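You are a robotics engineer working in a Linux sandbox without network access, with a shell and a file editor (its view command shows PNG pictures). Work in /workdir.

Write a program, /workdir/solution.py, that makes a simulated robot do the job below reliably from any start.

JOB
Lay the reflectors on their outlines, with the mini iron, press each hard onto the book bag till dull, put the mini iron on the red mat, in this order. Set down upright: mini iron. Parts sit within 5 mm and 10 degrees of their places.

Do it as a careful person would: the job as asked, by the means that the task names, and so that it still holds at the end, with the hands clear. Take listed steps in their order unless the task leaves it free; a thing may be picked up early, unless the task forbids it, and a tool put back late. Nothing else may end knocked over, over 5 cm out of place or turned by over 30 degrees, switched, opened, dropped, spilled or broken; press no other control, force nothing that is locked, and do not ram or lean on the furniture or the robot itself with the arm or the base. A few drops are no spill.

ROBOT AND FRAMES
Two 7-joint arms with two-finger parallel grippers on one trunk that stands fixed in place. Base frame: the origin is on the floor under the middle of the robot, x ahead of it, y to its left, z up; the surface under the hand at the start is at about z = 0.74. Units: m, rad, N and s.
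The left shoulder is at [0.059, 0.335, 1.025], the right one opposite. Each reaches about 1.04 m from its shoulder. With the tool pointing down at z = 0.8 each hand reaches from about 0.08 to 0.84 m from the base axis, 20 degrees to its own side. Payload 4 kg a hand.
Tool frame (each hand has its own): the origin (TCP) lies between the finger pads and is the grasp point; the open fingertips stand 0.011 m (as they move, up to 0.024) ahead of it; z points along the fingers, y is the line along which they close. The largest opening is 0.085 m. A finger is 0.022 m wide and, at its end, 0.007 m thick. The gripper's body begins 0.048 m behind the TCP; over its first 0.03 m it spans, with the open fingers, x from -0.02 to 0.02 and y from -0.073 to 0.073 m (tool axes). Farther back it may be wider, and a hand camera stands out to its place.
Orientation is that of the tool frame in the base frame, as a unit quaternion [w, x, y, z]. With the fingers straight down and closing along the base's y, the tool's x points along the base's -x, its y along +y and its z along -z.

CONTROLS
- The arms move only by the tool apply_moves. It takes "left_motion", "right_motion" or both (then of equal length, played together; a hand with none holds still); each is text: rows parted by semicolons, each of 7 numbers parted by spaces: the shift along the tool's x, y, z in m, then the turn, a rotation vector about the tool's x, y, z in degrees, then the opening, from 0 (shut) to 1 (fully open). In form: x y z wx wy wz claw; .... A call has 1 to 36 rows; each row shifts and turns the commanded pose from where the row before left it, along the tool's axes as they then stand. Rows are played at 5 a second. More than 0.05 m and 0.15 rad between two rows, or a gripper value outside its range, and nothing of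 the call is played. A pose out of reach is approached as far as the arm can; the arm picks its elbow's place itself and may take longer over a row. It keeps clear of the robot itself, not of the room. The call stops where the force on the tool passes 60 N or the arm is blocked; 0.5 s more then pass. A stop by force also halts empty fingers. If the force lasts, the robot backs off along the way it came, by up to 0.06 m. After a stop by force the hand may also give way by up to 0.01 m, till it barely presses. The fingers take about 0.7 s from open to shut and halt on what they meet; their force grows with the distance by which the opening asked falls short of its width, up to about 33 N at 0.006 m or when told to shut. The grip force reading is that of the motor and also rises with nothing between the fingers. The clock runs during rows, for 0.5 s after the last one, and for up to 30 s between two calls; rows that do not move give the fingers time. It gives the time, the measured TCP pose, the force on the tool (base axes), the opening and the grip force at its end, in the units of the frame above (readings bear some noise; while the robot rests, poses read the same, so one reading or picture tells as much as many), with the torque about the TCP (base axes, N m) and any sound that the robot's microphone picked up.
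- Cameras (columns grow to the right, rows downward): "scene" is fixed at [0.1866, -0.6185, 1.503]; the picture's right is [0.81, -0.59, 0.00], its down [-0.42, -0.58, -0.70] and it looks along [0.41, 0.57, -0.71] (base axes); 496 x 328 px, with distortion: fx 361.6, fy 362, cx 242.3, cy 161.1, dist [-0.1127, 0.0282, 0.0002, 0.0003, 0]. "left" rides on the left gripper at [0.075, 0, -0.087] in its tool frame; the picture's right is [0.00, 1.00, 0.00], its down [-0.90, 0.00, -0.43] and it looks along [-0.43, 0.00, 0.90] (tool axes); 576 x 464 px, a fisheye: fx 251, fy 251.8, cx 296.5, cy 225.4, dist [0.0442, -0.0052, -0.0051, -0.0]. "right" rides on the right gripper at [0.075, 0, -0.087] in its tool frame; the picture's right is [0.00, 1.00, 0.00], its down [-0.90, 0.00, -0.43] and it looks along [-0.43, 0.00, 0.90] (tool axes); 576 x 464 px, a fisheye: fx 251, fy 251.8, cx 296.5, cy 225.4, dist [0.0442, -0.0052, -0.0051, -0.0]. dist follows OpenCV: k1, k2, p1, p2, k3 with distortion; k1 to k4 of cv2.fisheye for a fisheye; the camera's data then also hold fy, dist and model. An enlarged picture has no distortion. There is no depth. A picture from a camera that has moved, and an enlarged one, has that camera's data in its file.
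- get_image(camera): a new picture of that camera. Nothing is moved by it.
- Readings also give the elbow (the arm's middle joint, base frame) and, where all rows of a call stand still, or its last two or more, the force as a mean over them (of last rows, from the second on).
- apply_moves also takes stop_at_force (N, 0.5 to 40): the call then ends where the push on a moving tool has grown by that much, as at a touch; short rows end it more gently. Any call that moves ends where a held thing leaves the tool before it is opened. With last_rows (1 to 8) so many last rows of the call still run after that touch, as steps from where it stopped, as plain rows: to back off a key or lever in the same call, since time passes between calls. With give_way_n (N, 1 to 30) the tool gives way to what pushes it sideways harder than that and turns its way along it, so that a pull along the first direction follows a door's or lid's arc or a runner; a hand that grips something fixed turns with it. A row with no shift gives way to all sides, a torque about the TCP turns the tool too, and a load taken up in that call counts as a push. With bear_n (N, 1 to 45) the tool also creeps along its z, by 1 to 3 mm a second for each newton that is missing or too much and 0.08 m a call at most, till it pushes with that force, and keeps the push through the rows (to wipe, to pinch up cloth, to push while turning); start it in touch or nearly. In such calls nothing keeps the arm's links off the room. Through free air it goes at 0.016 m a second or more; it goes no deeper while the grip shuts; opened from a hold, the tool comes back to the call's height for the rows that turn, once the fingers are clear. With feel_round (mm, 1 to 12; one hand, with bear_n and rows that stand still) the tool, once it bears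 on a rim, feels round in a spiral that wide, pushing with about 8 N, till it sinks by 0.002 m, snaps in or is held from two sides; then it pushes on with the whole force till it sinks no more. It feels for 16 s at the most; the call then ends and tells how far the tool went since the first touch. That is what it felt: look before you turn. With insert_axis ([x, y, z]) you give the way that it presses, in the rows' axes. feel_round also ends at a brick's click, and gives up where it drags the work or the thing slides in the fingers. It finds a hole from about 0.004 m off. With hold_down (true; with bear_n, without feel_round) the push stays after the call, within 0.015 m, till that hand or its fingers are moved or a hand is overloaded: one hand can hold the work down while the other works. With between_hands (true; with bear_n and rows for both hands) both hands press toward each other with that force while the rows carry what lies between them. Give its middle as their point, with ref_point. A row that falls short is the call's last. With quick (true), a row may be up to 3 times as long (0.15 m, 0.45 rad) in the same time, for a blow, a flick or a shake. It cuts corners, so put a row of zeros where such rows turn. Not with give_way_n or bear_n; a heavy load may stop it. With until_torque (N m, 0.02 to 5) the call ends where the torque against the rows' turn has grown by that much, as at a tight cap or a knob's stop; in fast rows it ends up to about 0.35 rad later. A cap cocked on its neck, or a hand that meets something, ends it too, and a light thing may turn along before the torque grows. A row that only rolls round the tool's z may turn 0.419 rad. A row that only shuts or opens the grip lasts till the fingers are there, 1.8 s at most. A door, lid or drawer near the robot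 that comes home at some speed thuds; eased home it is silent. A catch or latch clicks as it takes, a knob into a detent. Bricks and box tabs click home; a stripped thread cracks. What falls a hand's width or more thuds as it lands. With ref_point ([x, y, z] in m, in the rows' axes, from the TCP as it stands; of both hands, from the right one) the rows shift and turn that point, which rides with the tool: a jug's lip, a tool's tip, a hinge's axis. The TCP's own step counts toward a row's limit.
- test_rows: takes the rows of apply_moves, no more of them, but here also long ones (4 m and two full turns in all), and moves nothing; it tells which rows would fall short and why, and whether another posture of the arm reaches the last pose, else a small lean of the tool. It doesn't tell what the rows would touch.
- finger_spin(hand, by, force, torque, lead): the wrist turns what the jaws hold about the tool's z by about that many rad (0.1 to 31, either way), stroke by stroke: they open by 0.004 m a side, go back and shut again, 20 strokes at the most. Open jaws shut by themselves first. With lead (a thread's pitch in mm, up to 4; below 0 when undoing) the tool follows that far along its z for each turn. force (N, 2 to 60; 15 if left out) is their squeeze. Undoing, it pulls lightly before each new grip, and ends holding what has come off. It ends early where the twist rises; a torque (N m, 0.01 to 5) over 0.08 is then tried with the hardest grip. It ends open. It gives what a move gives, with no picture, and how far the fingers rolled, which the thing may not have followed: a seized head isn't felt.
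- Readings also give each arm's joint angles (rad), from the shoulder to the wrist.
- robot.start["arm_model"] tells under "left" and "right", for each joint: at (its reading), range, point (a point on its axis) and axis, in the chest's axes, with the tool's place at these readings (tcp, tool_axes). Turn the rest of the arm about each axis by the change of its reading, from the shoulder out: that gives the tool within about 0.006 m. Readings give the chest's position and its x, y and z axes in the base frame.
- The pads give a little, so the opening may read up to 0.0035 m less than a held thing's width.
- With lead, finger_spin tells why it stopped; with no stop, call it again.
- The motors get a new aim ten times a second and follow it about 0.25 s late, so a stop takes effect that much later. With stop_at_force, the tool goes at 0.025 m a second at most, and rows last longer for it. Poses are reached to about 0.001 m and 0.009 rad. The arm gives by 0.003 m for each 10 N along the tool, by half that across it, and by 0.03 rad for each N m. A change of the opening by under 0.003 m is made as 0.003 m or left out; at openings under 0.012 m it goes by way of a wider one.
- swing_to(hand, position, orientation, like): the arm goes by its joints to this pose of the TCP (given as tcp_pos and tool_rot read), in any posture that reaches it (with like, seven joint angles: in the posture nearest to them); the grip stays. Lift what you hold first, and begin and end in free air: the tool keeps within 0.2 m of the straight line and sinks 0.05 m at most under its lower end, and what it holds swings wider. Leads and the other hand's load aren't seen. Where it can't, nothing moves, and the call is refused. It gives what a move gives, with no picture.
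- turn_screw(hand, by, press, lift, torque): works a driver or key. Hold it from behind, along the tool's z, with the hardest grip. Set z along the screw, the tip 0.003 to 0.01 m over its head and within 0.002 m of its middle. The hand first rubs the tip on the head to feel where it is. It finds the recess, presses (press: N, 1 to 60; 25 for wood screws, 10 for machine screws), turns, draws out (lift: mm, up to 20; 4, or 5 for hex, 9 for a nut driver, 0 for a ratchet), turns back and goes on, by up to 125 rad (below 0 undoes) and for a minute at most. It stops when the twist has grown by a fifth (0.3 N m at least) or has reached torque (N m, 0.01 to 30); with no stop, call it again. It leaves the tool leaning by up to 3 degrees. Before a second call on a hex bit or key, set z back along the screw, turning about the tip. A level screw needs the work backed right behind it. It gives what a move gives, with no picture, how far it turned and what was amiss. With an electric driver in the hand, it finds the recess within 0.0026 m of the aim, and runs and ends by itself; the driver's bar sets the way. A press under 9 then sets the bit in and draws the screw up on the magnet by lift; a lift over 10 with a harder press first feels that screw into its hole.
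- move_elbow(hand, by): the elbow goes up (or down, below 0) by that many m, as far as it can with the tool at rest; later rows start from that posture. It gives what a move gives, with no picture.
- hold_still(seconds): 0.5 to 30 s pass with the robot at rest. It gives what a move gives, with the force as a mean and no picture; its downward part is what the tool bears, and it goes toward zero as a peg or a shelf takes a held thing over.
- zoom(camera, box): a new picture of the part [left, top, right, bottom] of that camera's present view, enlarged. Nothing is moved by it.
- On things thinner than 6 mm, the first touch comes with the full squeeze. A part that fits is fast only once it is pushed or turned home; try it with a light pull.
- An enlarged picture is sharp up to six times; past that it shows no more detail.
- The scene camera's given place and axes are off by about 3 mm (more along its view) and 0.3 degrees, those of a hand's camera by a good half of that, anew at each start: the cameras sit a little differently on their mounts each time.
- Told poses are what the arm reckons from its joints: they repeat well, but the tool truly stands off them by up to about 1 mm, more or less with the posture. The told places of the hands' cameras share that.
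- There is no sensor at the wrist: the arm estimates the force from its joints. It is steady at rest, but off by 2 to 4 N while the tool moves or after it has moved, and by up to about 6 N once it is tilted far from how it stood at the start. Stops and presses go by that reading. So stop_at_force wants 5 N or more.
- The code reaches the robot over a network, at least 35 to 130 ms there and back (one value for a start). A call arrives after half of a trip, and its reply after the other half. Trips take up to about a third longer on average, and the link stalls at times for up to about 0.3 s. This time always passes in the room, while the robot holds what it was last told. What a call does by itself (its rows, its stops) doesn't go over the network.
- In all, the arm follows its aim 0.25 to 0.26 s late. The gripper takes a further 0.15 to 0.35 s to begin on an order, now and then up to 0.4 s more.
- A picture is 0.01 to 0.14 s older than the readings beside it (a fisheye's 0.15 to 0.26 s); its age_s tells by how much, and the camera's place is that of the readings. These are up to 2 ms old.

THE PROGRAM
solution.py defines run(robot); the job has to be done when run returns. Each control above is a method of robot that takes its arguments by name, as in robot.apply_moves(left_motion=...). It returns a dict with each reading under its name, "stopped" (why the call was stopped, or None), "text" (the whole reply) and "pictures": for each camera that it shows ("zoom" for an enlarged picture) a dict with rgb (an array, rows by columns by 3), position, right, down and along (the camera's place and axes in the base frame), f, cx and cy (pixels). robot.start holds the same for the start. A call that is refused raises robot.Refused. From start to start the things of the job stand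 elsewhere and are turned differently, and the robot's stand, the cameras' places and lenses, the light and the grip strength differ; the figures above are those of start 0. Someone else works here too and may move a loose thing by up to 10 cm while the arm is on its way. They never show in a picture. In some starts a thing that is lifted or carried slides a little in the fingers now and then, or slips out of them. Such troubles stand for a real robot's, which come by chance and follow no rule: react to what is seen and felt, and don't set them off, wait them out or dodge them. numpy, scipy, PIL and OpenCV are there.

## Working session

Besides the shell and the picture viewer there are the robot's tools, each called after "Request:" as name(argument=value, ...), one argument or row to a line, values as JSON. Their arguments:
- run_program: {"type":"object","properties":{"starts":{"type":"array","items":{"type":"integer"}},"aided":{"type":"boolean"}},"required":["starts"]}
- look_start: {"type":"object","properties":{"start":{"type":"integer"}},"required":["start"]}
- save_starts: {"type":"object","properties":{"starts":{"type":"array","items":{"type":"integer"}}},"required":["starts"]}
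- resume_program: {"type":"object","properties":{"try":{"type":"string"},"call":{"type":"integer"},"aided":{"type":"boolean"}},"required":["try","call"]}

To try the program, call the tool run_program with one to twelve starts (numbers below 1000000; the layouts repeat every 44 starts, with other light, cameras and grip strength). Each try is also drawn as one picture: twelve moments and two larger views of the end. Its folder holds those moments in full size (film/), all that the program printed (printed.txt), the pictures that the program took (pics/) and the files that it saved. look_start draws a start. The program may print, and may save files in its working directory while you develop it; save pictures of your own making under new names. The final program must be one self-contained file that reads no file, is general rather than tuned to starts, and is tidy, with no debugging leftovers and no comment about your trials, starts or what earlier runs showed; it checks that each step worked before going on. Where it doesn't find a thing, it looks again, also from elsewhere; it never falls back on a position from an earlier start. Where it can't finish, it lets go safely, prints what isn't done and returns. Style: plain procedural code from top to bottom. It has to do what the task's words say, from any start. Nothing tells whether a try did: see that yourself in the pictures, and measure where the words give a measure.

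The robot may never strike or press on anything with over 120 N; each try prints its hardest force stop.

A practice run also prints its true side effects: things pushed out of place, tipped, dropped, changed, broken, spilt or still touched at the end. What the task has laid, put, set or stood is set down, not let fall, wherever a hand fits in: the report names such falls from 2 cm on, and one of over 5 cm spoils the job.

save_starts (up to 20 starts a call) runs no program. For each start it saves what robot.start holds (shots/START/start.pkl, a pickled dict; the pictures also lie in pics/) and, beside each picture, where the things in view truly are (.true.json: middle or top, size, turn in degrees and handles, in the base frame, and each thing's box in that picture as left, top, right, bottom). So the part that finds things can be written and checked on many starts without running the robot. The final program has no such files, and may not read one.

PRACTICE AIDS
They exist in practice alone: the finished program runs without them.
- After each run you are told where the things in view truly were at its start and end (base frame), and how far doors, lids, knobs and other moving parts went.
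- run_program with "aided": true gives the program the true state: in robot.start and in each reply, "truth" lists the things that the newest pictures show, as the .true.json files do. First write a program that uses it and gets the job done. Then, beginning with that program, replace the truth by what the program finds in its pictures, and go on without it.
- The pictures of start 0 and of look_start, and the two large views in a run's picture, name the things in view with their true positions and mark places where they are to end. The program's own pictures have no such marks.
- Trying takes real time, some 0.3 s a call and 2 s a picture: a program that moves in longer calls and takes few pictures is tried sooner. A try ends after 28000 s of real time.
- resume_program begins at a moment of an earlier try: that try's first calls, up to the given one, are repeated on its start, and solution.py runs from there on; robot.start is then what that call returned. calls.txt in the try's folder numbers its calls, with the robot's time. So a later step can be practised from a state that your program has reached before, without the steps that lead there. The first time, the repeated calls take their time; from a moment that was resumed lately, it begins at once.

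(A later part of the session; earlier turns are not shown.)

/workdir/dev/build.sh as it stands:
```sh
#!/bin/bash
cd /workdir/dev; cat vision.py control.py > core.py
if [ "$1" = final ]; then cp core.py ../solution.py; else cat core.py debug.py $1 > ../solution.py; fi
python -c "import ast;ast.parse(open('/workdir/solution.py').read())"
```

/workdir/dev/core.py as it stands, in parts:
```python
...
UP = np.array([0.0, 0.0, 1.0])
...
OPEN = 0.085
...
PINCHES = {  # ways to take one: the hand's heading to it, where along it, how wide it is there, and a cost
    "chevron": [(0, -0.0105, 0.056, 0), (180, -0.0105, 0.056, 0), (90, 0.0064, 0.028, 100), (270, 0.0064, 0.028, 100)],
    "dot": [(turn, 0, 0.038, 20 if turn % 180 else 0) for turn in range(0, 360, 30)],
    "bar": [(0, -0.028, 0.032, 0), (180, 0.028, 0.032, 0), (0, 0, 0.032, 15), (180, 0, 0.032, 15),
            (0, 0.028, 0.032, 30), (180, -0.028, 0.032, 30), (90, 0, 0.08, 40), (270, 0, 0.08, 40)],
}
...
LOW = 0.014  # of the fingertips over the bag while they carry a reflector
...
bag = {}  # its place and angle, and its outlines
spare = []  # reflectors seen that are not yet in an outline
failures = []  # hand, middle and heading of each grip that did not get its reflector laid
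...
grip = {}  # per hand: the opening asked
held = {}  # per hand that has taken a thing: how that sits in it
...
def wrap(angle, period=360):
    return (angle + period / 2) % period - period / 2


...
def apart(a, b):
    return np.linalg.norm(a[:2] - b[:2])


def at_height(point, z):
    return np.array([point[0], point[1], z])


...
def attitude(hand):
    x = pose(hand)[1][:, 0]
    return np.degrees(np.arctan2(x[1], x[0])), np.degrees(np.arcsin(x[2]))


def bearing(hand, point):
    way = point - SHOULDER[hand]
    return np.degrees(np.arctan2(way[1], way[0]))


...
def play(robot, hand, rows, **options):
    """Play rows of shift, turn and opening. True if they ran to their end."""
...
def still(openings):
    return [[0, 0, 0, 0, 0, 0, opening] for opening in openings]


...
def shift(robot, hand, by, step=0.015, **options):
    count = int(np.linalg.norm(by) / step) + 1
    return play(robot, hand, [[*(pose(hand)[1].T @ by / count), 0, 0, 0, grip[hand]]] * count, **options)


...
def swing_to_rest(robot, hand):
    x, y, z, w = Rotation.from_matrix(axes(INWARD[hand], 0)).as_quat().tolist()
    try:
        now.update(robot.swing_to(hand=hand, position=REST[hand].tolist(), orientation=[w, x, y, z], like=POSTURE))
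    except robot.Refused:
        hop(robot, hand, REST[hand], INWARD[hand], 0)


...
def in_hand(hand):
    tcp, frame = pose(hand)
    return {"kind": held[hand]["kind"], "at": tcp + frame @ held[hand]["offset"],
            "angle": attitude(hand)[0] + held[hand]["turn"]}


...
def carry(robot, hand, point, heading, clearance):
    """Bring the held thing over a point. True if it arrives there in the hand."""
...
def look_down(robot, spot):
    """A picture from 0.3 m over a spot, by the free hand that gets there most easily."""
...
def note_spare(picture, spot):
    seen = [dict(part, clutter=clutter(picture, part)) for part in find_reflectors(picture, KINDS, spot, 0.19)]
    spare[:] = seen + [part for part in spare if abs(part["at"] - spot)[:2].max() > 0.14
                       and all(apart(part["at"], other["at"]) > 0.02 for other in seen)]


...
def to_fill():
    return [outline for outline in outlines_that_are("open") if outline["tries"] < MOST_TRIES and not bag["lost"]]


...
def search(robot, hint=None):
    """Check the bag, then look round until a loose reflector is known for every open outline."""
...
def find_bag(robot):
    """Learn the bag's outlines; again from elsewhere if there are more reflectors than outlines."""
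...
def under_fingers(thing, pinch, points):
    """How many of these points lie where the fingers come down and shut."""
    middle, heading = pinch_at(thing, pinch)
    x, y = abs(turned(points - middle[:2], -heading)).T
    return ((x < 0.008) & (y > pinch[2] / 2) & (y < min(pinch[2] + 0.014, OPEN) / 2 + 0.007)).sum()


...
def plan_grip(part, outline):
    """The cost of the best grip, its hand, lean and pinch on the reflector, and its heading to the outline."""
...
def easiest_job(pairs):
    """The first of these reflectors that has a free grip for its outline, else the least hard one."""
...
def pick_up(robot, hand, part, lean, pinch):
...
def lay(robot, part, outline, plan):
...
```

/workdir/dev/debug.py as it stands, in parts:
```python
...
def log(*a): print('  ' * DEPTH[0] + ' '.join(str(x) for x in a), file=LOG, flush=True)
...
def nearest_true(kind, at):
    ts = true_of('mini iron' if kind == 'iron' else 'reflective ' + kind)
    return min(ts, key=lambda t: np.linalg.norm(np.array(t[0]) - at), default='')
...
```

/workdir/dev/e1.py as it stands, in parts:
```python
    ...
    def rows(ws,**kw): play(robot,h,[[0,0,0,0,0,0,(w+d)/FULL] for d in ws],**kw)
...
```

```bash
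cd /workdir/dev; cat > exp2.py <<'E'

# ---- experiment: bars dropped along the rails, taken up by a random pinch
def do_job(robot):
    for hand in ("right", "left"): swing_to_rest(robot, hand)
    find_bag(robot)
    rng = np.random.default_rng(int(robot.start['pictures']['scene']['rgb'].sum()))
    dots = [p for p in spare if p['kind'] == 'dot']; mid = (dots[0]['at'] + dots[1]['at']) / 2
    spot = at_height(mid + [0.04, 0, 0], bag['at'][2])
    for _ in range(4):
        pairs = [(p, o) for p in spare for o in to_fill() if p['kind'] == o['kind'] == 'dot']
        if pairs: lay(robot, *easiest_job(pairs))
    ALL = list(PINCHES['bar']); n = 0
    for o in [o for o in bag['outlines'] if o['kind'] == 'bar']:
        part = min((p for p in spare if p['kind'] == 'bar' and p['at'][0] > mid[0] + 0.12), key=lambda p: p['at'][1], default=None)
        fails = 0; fresh = True
        while part is not None and n < 40 and fails < 4:
            failures.clear(); n += 1
            mode = 'free' if fresh else ['across', 'ends'][rng.integers(2)]
            PINCHES['bar'] = {'free': ALL, 'across': ALL[:6], 'ends': ALL[6:]}[mode]
            cost, *plan = plan_grip(part, o); PINCHES['bar'] = ALL
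            if not plan: break
            hand, lean, pinch, turn = plan
            ns = [int(under_fingers(part, ALL[j], part['clutter'])) for j in (0, 2, 4, 6)]
            t = nearest_true('bar', part['at'])
            ok = pick_up(robot, hand, part, lean, pinch)
            spare[:] = [p for p in spare if p is not part]
            to = part['at']
            if ok:
                for _ in range(30):
                    to = at_height(mid + [rng.uniform(-0.028, 0.028), rng.uniform(-0.07, 0.08), 0], bag['at'][2])
                    if all(apart(to, np.array(q[0])) > 0.1 for q in LEFT): break
                h = attitude(hand)[0]; h += wrap(90 + rng.uniform(-6, 6) - in_hand(hand)['angle'], 180)
                if abs(wrap(h - bearing(hand, to))) > 130: h += 180
                ok = carry(robot, hand, to, h, LOW)
            if not fresh: log('EXP', mode, ok, 'true', t[0], round(wrap(t[1], 180)), t[2], 'dx', round(1000 * (t[0][0] - mid[0])), 'clutter', ns, 'pinch', pinch[:2])
            fresh = False; fails = 0 if ok else fails + 1
            if hand in held:
                w = held.pop(hand)['width']; grip[hand] = min(w + 0.012, OPEN)
                play(robot, hand, still([grip[hand]] * 3)); shift(robot, hand, 0.03 * UP)
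            note_spare(look_down(robot, spot), spot)
            part = min((p for p in spare if p['kind'] == 'bar' and apart(p['at'], to) < 0.07), key=lambda p: apart(p['at'], to), default=None)
            t = nearest_true('bar', to)
            if part is None: log('EXP lost after', mode, ok, t)
        if n >= 40: break
        LEFT.append(t)
        if len(LEFT) > 1: break
    return []
LEFT = []
E
./build.sh exp2.py; cat > ev9.py <<'E'
import glob,sys,re,collections
T=collections.defaultdict(lambda:[0,0]); rows=[]
for f in sorted(sum([glob.glob(f'/workdir/runs/{p}_start*/log.txt') for p in sys.argv[1:]],[])):
    for l in open(f):
        if 'EXP lost' in l: print(f.split('/')[3],l.strip())
        m=re.search(r'EXP (\w+) (True|False) true \[([^]]*)\] (-?\d+) (\d+) dx (-?\d+) clutter \[([^]]*)\]',l)
        if not m: continue
        z=float(m.group(3).split(',')[2]); yaw=abs(int(m.group(4))); tilt=int(m.group(5)); ns=list(map(int,m.group(7).split(',')))
        st='steep' if tilt>24 else 'tilted' if tilt>3 else 'flat on rails' if z>0.754 else 'flat on board'
        T[(st,m.group(1))][0]+=m.group(2)=='True'; T[(st,m.group(1))][1]+=1; rows.append((st,ns))
for k in sorted(T): print(k,T[k])
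import numpy as np
for st in sorted({r[0] for r in rows}):
    a=np.array([r[1] for r in rows if r[0]==st]); print(st,'min across',np.percentile(a[:,:3].min(1),[10,50,90]),'ends',np.percentile(a[:,3],[0,10,50,90]))
E
```

```text
(no output)
```

Request:
run_program(
  starts=[311,70,72,80,86,206,203,208],
  aided=true,
)

```text
start 311: the program ran to its end; ended at 300 s after 164 calls; force stops 0; side effects: none; picture: runs/036_start311/film.png
truly, at the start (base frame, m): book bag middle [0.604, -0.08, 0.756], turned -90.0 degrees; reflective chevron middle [0.607, 0.283, 0.757], turned -90.0 degrees; reflective chevron middle [0.607, 0.215, 0.757], turned -90.0 degrees; reflective chevron middle [0.607, 0.147, 0.757], turned -90.0 degrees; reflective dot middle [0.522, 0.26, 0.757], turned -90.0 degrees; reflective dot middle [0.522, 0.17, 0.757], turned -90.0 degrees; reflective bar middle [0.697, 0.283, 0.757], turned -90.0 degrees; reflective bar middle [0.697, 0.215, 0.757], turned -90.0 degrees; reflective bar middle [0.697, 0.147, 0.757], turned -90.0 degrees; mini iron middle [0.591, -0.37, 0.792], turned 0.0 degrees; red mat top [0.587, -0.37, 0.754], turned 0.0 degrees; reflector board middle [0.607, -0.08, 0.748], turned -90.0 degrees; mini iron slider middle [0.631, -0.37, 0.792], slid to 0.011 (shut 0.0, open 0.011); red mat middle [0.587, -0.37, 0.751], turned 0.0 degrees
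truly, at the end (base frame, m): book bag middle [0.608, -0.081, 0.756], turned -90.0 degrees; reflective chevron middle [0.614, 0.282, 0.757], turned -90.0 degrees; reflective chevron middle [0.613, 0.214, 0.757], turned -90.0 degrees; reflective chevron middle [0.612, 0.146, 0.757], turned -90.0 degrees; reflective dot middle [0.619, -0.196, 0.766], turned -61.0 degrees; reflective dot middle [0.621, 0.034, 0.766], turned -30.0 degrees; reflective bar middle [0.704, 0.281, 0.757], turned -90.0 degrees; reflective bar middle [0.499, 0.247, 0.755], turned -1.0 degrees; reflective bar middle [0.508, 0.224, 0.755], turned 180.0 degrees; mini iron middle [0.592, -0.371, 0.792], turned 0.0 degrees; red mat top [0.588, -0.371, 0.754], turned 0.0 degrees; mini iron slider middle [0.632, -0.371, 0.792], slid to 0.011 (shut 0.0, open 0.011); red mat middle [0.588, -0.371, 0.751], turned 0.0 degrees; reflector board middle [0.611, -0.081, 0.748], turned -90.0 degrees
truly, parts that move: mini iron slider slides from 0 (shut) to 11 (open) mm: 11 at the start, 11 to 11 on the way, 11 at the end
All reflectors are pressed on, and the iron is on its mat.

start 70: the program ran to its end; ended at 474 s after 219 calls; force stops 0; side effects: none; picture: runs/036_start70/film.png
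truly, at the start (base frame, m): book bag middle [0.654, -0.13, 0.756], turned -90.0 degrees; reflective chevron middle [0.657, 0.233, 0.757], turned -90.0 degrees; reflective chevron middle [0.657, 0.165, 0.757], turned -90.0 degrees; reflective chevron middle [0.657, 0.097, 0.757], turned -90.0 degrees; reflective dot middle [0.572, 0.21, 0.757], turned -90.0 degrees; reflective dot middle [0.572, 0.12, 0.757], turned -90.0 degrees; reflective bar middle [0.747, 0.233, 0.757], turned -90.0 degrees; reflective bar middle [0.747, 0.165, 0.757], turned -90.0 degrees; reflective bar middle [0.747, 0.097, 0.757], turned -90.0 degrees; mini iron middle [0.641, -0.42, 0.792], turned 0.0 degrees; red mat top [0.637, -0.42, 0.754], turned 0.0 degrees; mini iron slider middle [0.681, -0.42, 0.792], slid to 0.011 (shut 0.0, open 0.011); red mat middle [0.637, -0.42, 0.751], turned 0.0 degrees; reflector board middle [0.657, -0.13, 0.748], turned -90.0 degrees
truly, at the end (base frame, m): book bag middle [0.655, -0.13, 0.756], turned -90.0 degrees; reflective chevron middle [0.659, 0.235, 0.757], turned -88.0 degrees; reflective chevron middle [0.657, 0.161, 0.757], turned -85.0 degrees; reflective chevron middle [0.659, 0.094, 0.757], turned -96.0 degrees; reflective dot middle [0.667, -0.245, 0.766], turned -157.0 degrees; reflective dot middle [0.667, -0.017, 0.766], turned -150.0 degrees; reflective bar middle [0.747, 0.23, 0.757], turned -90.0 degrees; reflective bar middle [0.599, 0.116, 0.754], turned -179.0 degrees; reflective bar middle [0.554, 0.218, 0.755], turned 4.0 degrees; mini iron middle [0.641, -0.42, 0.792], turned 0.0 degrees; red mat top [0.637, -0.42, 0.754], turned 0.0 degrees; red mat middle [0.637, -0.42, 0.751], turned 0.0 degrees; mini iron slider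 middle [0.681, -0.42, 0.792], slid to 0.011 (shut 0.0, open 0.011); reflector board middle [0.658, -0.13, 0.748], turned -90.0 degrees
truly, parts that move: mini iron slider slides from 0 (shut) to 11 (open) mm: 11 at the start, 11 to 11 on the way, 11 at the end
All reflectors are pressed on, and the iron is on its mat.

start 72: the program ran to its end; ended at 306 s after 158 calls; force stops 0; side effects: none; picture: runs/036_start72/film.png
truly, at the start (base frame, m): book bag middle [0.654, -0.03, 0.756], turned -90.0 degrees; reflective chevron middle [0.657, 0.333, 0.757], turned -90.0 degrees; reflective chevron middle [0.657, 0.265, 0.757], turned -90.0 degrees; reflective chevron middle [0.657, 0.197, 0.757], turned -90.0 degrees; reflective dot middle [0.572, 0.31, 0.757], turned -90.0 degrees; reflective dot middle [0.572, 0.22, 0.757], turned -90.0 degrees; reflective bar middle [0.747, 0.333, 0.757], turned -90.0 degrees; reflective bar middle [0.747, 0.265, 0.757], turned -90.0 degrees; reflective bar middle [0.747, 0.197, 0.757], turned -90.0 degrees; mini iron middle [0.641, -0.32, 0.792], turned 0.0 degrees; red mat top [0.637, -0.32, 0.754], turned 0.0 degrees; mini iron slider middle [0.681, -0.32, 0.792], slid to 0.011 (shut 0.0, open 0.011); reflector board middle [0.657, -0.03, 0.748], turned -90.0 degrees; red mat middle [0.637, -0.32, 0.751], turned 0.0 degrees
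truly, at the end (base frame, m): book bag middle [0.654, -0.03, 0.756], turned -90.0 degrees; reflective chevron middle [0.657, 0.333, 0.757], turned -90.0 degrees; reflective chevron middle [0.657, 0.265, 0.757], turned -90.0 degrees; reflective chevron middle [0.657, 0.197, 0.757], turned -90.0 degrees; reflective dot middle [0.667, -0.145, 0.766], turned -60.0 degrees; reflective dot middle [0.667, 0.085, 0.766], turned -30.0 degrees; reflective bar middle [0.747, 0.333, 0.757], turned -90.0 degrees; reflective bar middle [0.552, 0.302, 0.755], turned 0.0 degrees; reflective bar middle [0.578, 0.194, 0.756], turned 0.0 degrees; mini iron middle [0.641, -0.32, 0.792], turned 0.0 degrees; red mat top [0.637, -0.32, 0.754], turned 0.0 degrees; red mat middle [0.637, -0.32, 0.751], turned 0.0 degrees; mini iron slider middle [0.681, -0.32, 0.792], slid to 0.011 (shut 0.0, open 0.011)
truly, parts that move: mini iron slider slides from 0 (shut) to 11 (open) mm: 11 at the start, 11 to 11 on the way, 11 at the end
All reflectors are pressed on, and the iron is on its mat.

start 80: the program ran to its end; ended at 364 s after 178 calls; force stops 0; side effects: none; picture: runs/036_start80/film.png
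truly, at the start (base frame, m): book bag middle [0.604, -0.03, 0.756], turned -90.0 degrees; reflective chevron middle [0.607, 0.333, 0.757], turned -90.0 degrees; reflective chevron middle [0.607, 0.265, 0.757], turned -90.0 degrees; reflective chevron middle [0.607, 0.197, 0.757], turned -90.0 degrees; reflective dot middle [0.522, 0.31, 0.757], turned -90.0 degrees; reflective dot middle [0.522, 0.22, 0.757], turned -90.0 degrees; reflective bar middle [0.697, 0.333, 0.757], turned -90.0 degrees; reflective bar middle [0.697, 0.265, 0.757], turned -90.0 degrees; reflective bar middle [0.697, 0.197, 0.757], turned -90.0 degrees; mini iron middle [0.591, -0.32, 0.792], turned 0.0 degrees; red mat top [0.587, -0.32, 0.754], turned 0.0 degrees; mini iron slider middle [0.631, -0.32, 0.792], slid to 0.011 (shut 0.0, open 0.011); red mat middle [0.587, -0.32, 0.751], turned 0.0 degrees; reflector board middle [0.607, -0.03, 0.748], turned -90.0 degrees
truly, at the end (base frame, m): book bag middle [0.613, -0.029, 0.756], turned -91.0 degrees; reflective chevron middle [0.622, 0.334, 0.757], turned -91.0 degrees; reflective chevron middle [0.621, 0.266, 0.757], turned -91.0 degrees; reflective chevron middle [0.619, 0.198, 0.757], turned -91.0 degrees; reflective dot middle [0.623, -0.145, 0.766], turned -61.0 degrees; reflective dot middle [0.627, 0.086, 0.766], turned -31.0 degrees; reflective bar middle [0.712, 0.332, 0.757], turned -91.0 degrees; reflective bar middle [0.506, 0.242, 0.75], turned -1.0 degrees; reflective bar middle [0.56, 0.335, 0.765], turned -138.0 degrees; mini iron middle [0.594, -0.318, 0.792], turned -1.0 degrees; red mat top [0.59, -0.318, 0.754], turned -1.0 degrees; mini iron slider middle [0.634, -0.319, 0.792], slid to 0.011 (shut 0.0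, open 0.011); red mat middle [0.59, -0.318, 0.751], turned -1.0 degrees
truly, parts that move: mini iron slider slides from 0 (shut) to 11 (open) mm: 11 at the start, 11 to 11 on the way, 11 at the end
All reflectors are pressed on, and the iron is on its mat.

start 86: the program ran to its end; ended at 356 s after 183 calls; force stops 0; side effects: none; picture: runs/036_start86/film.png
truly, at the start (base frame, m): book bag middle [0.604, -0.03, 0.756], turned -90.0 degrees; reflective chevron middle [0.607, 0.333, 0.757], turned -90.0 degrees; reflective chevron middle [0.607, 0.265, 0.757], turned -90.0 degrees; reflective chevron middle [0.607, 0.197, 0.757], turned -90.0 degrees; reflective dot middle [0.522, 0.31, 0.757], turned -90.0 degrees; reflective dot middle [0.522, 0.22, 0.757], turned -90.0 degrees; reflective bar middle [0.697, 0.333, 0.757], turned -90.0 degrees; reflective bar middle [0.697, 0.265, 0.757], turned -90.0 degrees; reflective bar middle [0.697, 0.197, 0.757], turned -90.0 degrees; mini iron middle [0.591, -0.32, 0.792], turned 0.0 degrees; red mat top [0.587, -0.32, 0.754], turned 0.0 degrees; mini iron slider middle [0.631, -0.32, 0.792], slid to 0.011 (shut 0.0, open 0.011); reflector board middle [0.607, -0.03, 0.748], turned -90.0 degrees; red mat middle [0.587, -0.32, 0.751], turned 0.0 degrees; reflector leaflet middle [0.874, -0.03, 0.873], turned -90.0 degrees
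truly, at the end (base frame, m): book bag middle [0.604, -0.03, 0.756], turned -90.0 degrees; reflective chevron middle [0.607, 0.333, 0.757], turned -90.0 degrees; reflective chevron middle [0.607, 0.265, 0.757], turned -90.0 degrees; reflective chevron middle [0.607, 0.197, 0.757], turned -90.0 degrees; reflective dot middle [0.617, 0.085, 0.766], turned -30.0 degrees; reflective dot middle [0.617, -0.146, 0.766], turned -59.0 degrees; reflective bar middle [0.697, 0.333, 0.757], turned -90.0 degrees; reflective bar middle [0.497, 0.336, 0.754], turned 1.0 degrees; reflective bar middle [0.528, 0.264, 0.756], turned -180.0 degrees; mini iron middle [0.591, -0.32, 0.792], turned 0.0 degrees; red mat top [0.587, -0.32, 0.754], turned 0.0 degrees; mini iron slider middle [0.631, -0.32, 0.792], slid to 0.011 (shut 0.0, open 0.011); red mat middle [0.587, -0.32, 0.751], turned 0.0 degrees
truly, parts that move: mini iron slider slides from 0 (shut) to 11 (open) mm: 11 at the start, 11 to 11 on the way, 11 at the end
All reflectors are pressed on, and the iron is on its mat.

start 206: the program ran to its end; ended at 882 s after 478 calls; force stops 0; side effects: none; picture: runs/036_start206/film.png
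truly, at the start (base frame, m): book bag middle [0.654, -0.03, 0.756], turned -90.0 degrees; reflective chevron middle [0.657, 0.333, 0.757], turned -90.0 degrees; reflective chevron middle [0.657, 0.265, 0.757], turned -90.0 degrees; reflective chevron middle [0.657, 0.197, 0.757], turned -90.0 degrees; reflective dot middle [0.572, 0.31, 0.757], turned -90.0 degrees; reflective dot middle [0.572, 0.22, 0.757], turned -90.0 degrees; reflective bar middle [0.747, 0.333, 0.757], turned -90.0 degrees; reflective bar middle [0.747, 0.265, 0.757], turned -90.0 degrees; reflective bar middle [0.747, 0.197, 0.757], turned -90.0 degrees; mini iron middle [0.641, -0.32, 0.792], turned 0.0 degrees; red mat top [0.637, -0.32, 0.754], turned 0.0 degrees; mini iron slider middle [0.681, -0.32, 0.792], slid to 0.011 (shut 0.0, open 0.011); red mat middle [0.637, -0.32, 0.751], turned 0.0 degrees
truly, at the end (base frame, m): book bag middle [0.655, -0.03, 0.756], turned -90.0 degrees; reflective chevron middle [0.658, 0.333, 0.757], turned -90.0 degrees; reflective chevron middle [0.66, 0.265, 0.757], turned -91.0 degrees; reflective chevron middle [0.658, 0.191, 0.757], turned -109.0 degrees; reflective dot middle [0.667, 0.085, 0.766], turned -30.0 degrees; reflective dot middle [0.667, -0.145, 0.766], turned -59.0 degrees; reflective bar middle [0.748, 0.333, 0.757], turned -90.0 degrees; reflective bar middle [0.551, 0.242, 0.755], turned -3.0 degrees; reflective bar middle [0.602, 0.333, 0.765], turned 43.0 degrees; mini iron middle [0.641, -0.32, 0.792], turned 0.0 degrees; red mat top [0.637, -0.32, 0.754], turned 0.0 degrees; red mat middle [0.637, -0.32, 0.751], turned 0.0 degrees; mini iron slider middle [0.681, -0.32, 0.792], slid to 0.011 (shut 0.0, open 0.011)
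truly, parts that move: mini iron slider slides from 0 (shut) to 11 (open) mm: 11 at the start, 11 to 11 on the way, 11 at the end
All reflectors are pressed on, and the iron is on its mat.

start 203: the program ran to its end; ended at 203 s after 108 calls; force stops 0; side effects: none; picture: runs/036_start203/film.png
truly, at the start (base frame, m): book bag middle [0.604, 0.02, 0.756], turned -90.0 degrees; reflective chevron middle [0.607, 0.383, 0.757], turned -90.0 degrees; reflective chevron middle [0.607, 0.315, 0.757], turned -90.0 degrees; reflective chevron middle [0.607, 0.247, 0.757], turned -90.0 degrees; reflective dot middle [0.522, 0.36, 0.757], turned -90.0 degrees; reflective dot middle [0.522, 0.27, 0.757], turned -90.0 degrees; reflective bar middle [0.697, 0.383, 0.757], turned -90.0 degrees; reflective bar middle [0.697, 0.315, 0.757], turned -90.0 degrees; reflective bar middle [0.697, 0.247, 0.757], turned -90.0 degrees; mini iron middle [0.591, -0.27, 0.792], turned 0.0 degrees; red mat top [0.587, -0.27, 0.754], turned 0.0 degrees; mini iron slider middle [0.631, -0.27, 0.792], slid to 0.011 (shut 0.0, open 0.011); red mat middle [0.587, -0.27, 0.751], turned 0.0 degrees; reflector board middle [0.607, 0.02, 0.748], turned -90.0 degrees; reflector leaflet middle [0.874, 0.02, 0.873], turned -90.0 degrees
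truly, at the end (base frame, m): book bag middle [0.604, 0.02, 0.756], turned -90.0 degrees; reflective chevron middle [0.607, 0.383, 0.757], turned -90.0 degrees; reflective chevron middle [0.607, 0.315, 0.757], turned -90.0 degrees; reflective chevron middle [0.607, 0.247, 0.757], turned -90.0 degrees; reflective dot middle [0.618, -0.096, 0.766], turned -60.0 degrees; reflective dot middle [0.615, 0.135, 0.766], turned -30.0 degrees; reflective bar middle [0.697, 0.383, 0.757], turned -90.0 degrees; reflective bar middle [0.486, 0.303, 0.754], turned 174.0 degrees; reflective bar middle [0.502, 0.301, 0.755], turned 179.0 degrees; mini iron middle [0.591, -0.27, 0.792], turned 0.0 degrees; red mat top [0.587, -0.27, 0.754], turned 0.0 degrees; mini iron slider middle [0.631, -0.27, 0.792], slid to 0.011 (shut 0.0, open 0.011); red mat middle [0.587, -0.27, 0.751], turned 0.0 degrees
truly, parts that move: mini iron slider slides from 0 (shut) to 11 (open) mm: 11 at the start, 11 to 11 on the way, 11 at the end
All reflectors are pressed on, and the iron is on its mat.

start 208: the program ran to its end; ended at 278 s after 149 calls; force stops 0; side effects: none; picture: runs/036_start208/film.png
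truly, at the start (base frame, m): book bag middle [0.604, -0.03, 0.756], turned -90.0 degrees; reflective chevron middle [0.607, 0.333, 0.757], turned -90.0 degrees; reflective chevron middle [0.607, 0.265, 0.757], turned -90.0 degrees; reflective chevron middle [0.607, 0.197, 0.757], turned -90.0 degrees; reflective dot middle [0.522, 0.31, 0.757], turned -90.0 degrees; reflective dot middle [0.522, 0.22, 0.757], turned -90.0 degrees; reflective bar middle [0.697, 0.333, 0.757], turned -90.0 degrees; reflective bar middle [0.697, 0.265, 0.757], turned -90.0 degrees; reflective bar middle [0.697, 0.197, 0.757], turned -90.0 degrees; mini iron middle [0.591, -0.32, 0.792], turned 0.0 degrees; red mat top [0.587, -0.32, 0.754], turned 0.0 degrees; mini iron slider middle [0.631, -0.32, 0.792], slid to 0.011 (shut 0.0, open 0.011); red mat middle [0.587, -0.32, 0.751], turned 0.0 degrees; reflector board middle [0.607, -0.03, 0.748], turned -90.0 degrees
truly, at the end (base frame, m): book bag middle [0.604, -0.03, 0.756], turned -90.0 degrees; reflective chevron middle [0.607, 0.333, 0.757], turned -90.0 degrees; reflective chevron middle [0.607, 0.265, 0.757], turned -90.0 degrees; reflective chevron middle [0.607, 0.197, 0.757], turned -90.0 degrees; reflective dot middle [0.617, 0.085, 0.766], turned -30.0 degrees; reflective dot middle [0.617, -0.145, 0.766], turned -59.0 degrees; reflective bar middle [0.697, 0.333, 0.757], turned -90.0 degrees; reflective bar middle [0.555, 0.323, 0.765], turned 44.0 degrees; reflective bar middle [0.503, 0.207, 0.755], turned -177.0 degrees; mini iron middle [0.591, -0.32, 0.792], turned 0.0 degrees; red mat top [0.587, -0.32, 0.754], turned 0.0 degrees; red mat middle [0.587, -0.32, 0.751], turned 0.0 degrees; mini iron slider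 middle [0.631, -0.32, 0.792], slid to 0.011 (shut 0.0, open 0.011)
truly, parts that move: mini iron slider slides from 0 (shut) to 11 (open) mm: 11 at the start, 11 to 11 on the way, 11 at the end
All reflectors are pressed on, and the iron is on its mat.
```

```bash
cd /workdir/dev; cp solution_035.py ../solution.py; python ev9.py 036
```

```text
036_start203 EXP lost after ends True ([0.503, 0.301, 0.755], 179.0, 18)
036_start203 EXP lost after ends True ([0.502, 0.301, 0.755], 179.0, 17)
036_start206 EXP lost after across False ([0.601, 0.333, 0.765], -2.0, 90)
036_start206 EXP lost after ends False ([0.551, 0.242, 0.755], -3.0, 165)
036_start208 EXP lost after free True ([0.503, 0.207, 0.755], -177.0, 17)
036_start208 EXP lost after across False ([0.555, 0.323, 0.765], 44.0, 90)
036_start311 EXP lost after ends True ([0.511, 0.224, 0.756], 180.0, 20)
036_start311 EXP lost after ends False ([0.508, 0.224, 0.755], 180.0, 17)
036_start70 EXP lost after across True ([0.553, 0.218, 0.755], 4.0, 16)
036_start72 EXP lost after free True ([0.578, 0.194, 0.756], 0.0, 22)
036_start72 EXP lost after ends True ([0.552, 0.302, 0.755], 0.0, 18)
036_start80 EXP lost after across False ([0.56, 0.335, 0.765], -172.0, 90)
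036_start86 EXP lost after across False ([0.528, 0.264, 0.756], -180.0, 22)
036_start86 EXP lost after free True ([0.497, 0.336, 0.754], 1.0, 14)
('flat on board', 'across') [0, 2]
('flat on board', 'ends') [1, 3]
('flat on rails', 'across') [5, 5]
('flat on rails', 'ends') [7, 9]
('steep', 'across') [0, 4]
('steep', 'ends') [6, 7]
('tilted', 'across') [3, 33]
('tilted', 'ends') [18, 24]
flat on board min across [ 0.   2.  61.2] ends [0.  0.  3.  4.8]
flat on rails min across [ 0.   3.  18.2] ends [12.  22.8 33.5 49.9]
steep min across [ 0.  0. 76.] ends [ 0.  0. 21. 37.]
tilted min across [ 0.  7. 71.] ends [ 0.  1. 22. 38.]
```

```bash
cd /workdir; cmp dev/solution_035.py solution.py && echo same; wc -l solution.py dev/vision.py dev/control.py; cat dev/build.sh
```

```text
same
  1173 solution.py
   438 dev/vision.py
   735 dev/control.py
  2346 total
#!/bin/bash
cd /workdir/dev; cat vision.py control.py > core.py
if [ "$1" = final ]; then cp core.py ../solution.py; else cat core.py debug.py $1 > ../solution.py; fi
python -c "import ast;ast.parse(open('/workdir/solution.py').read())"
```

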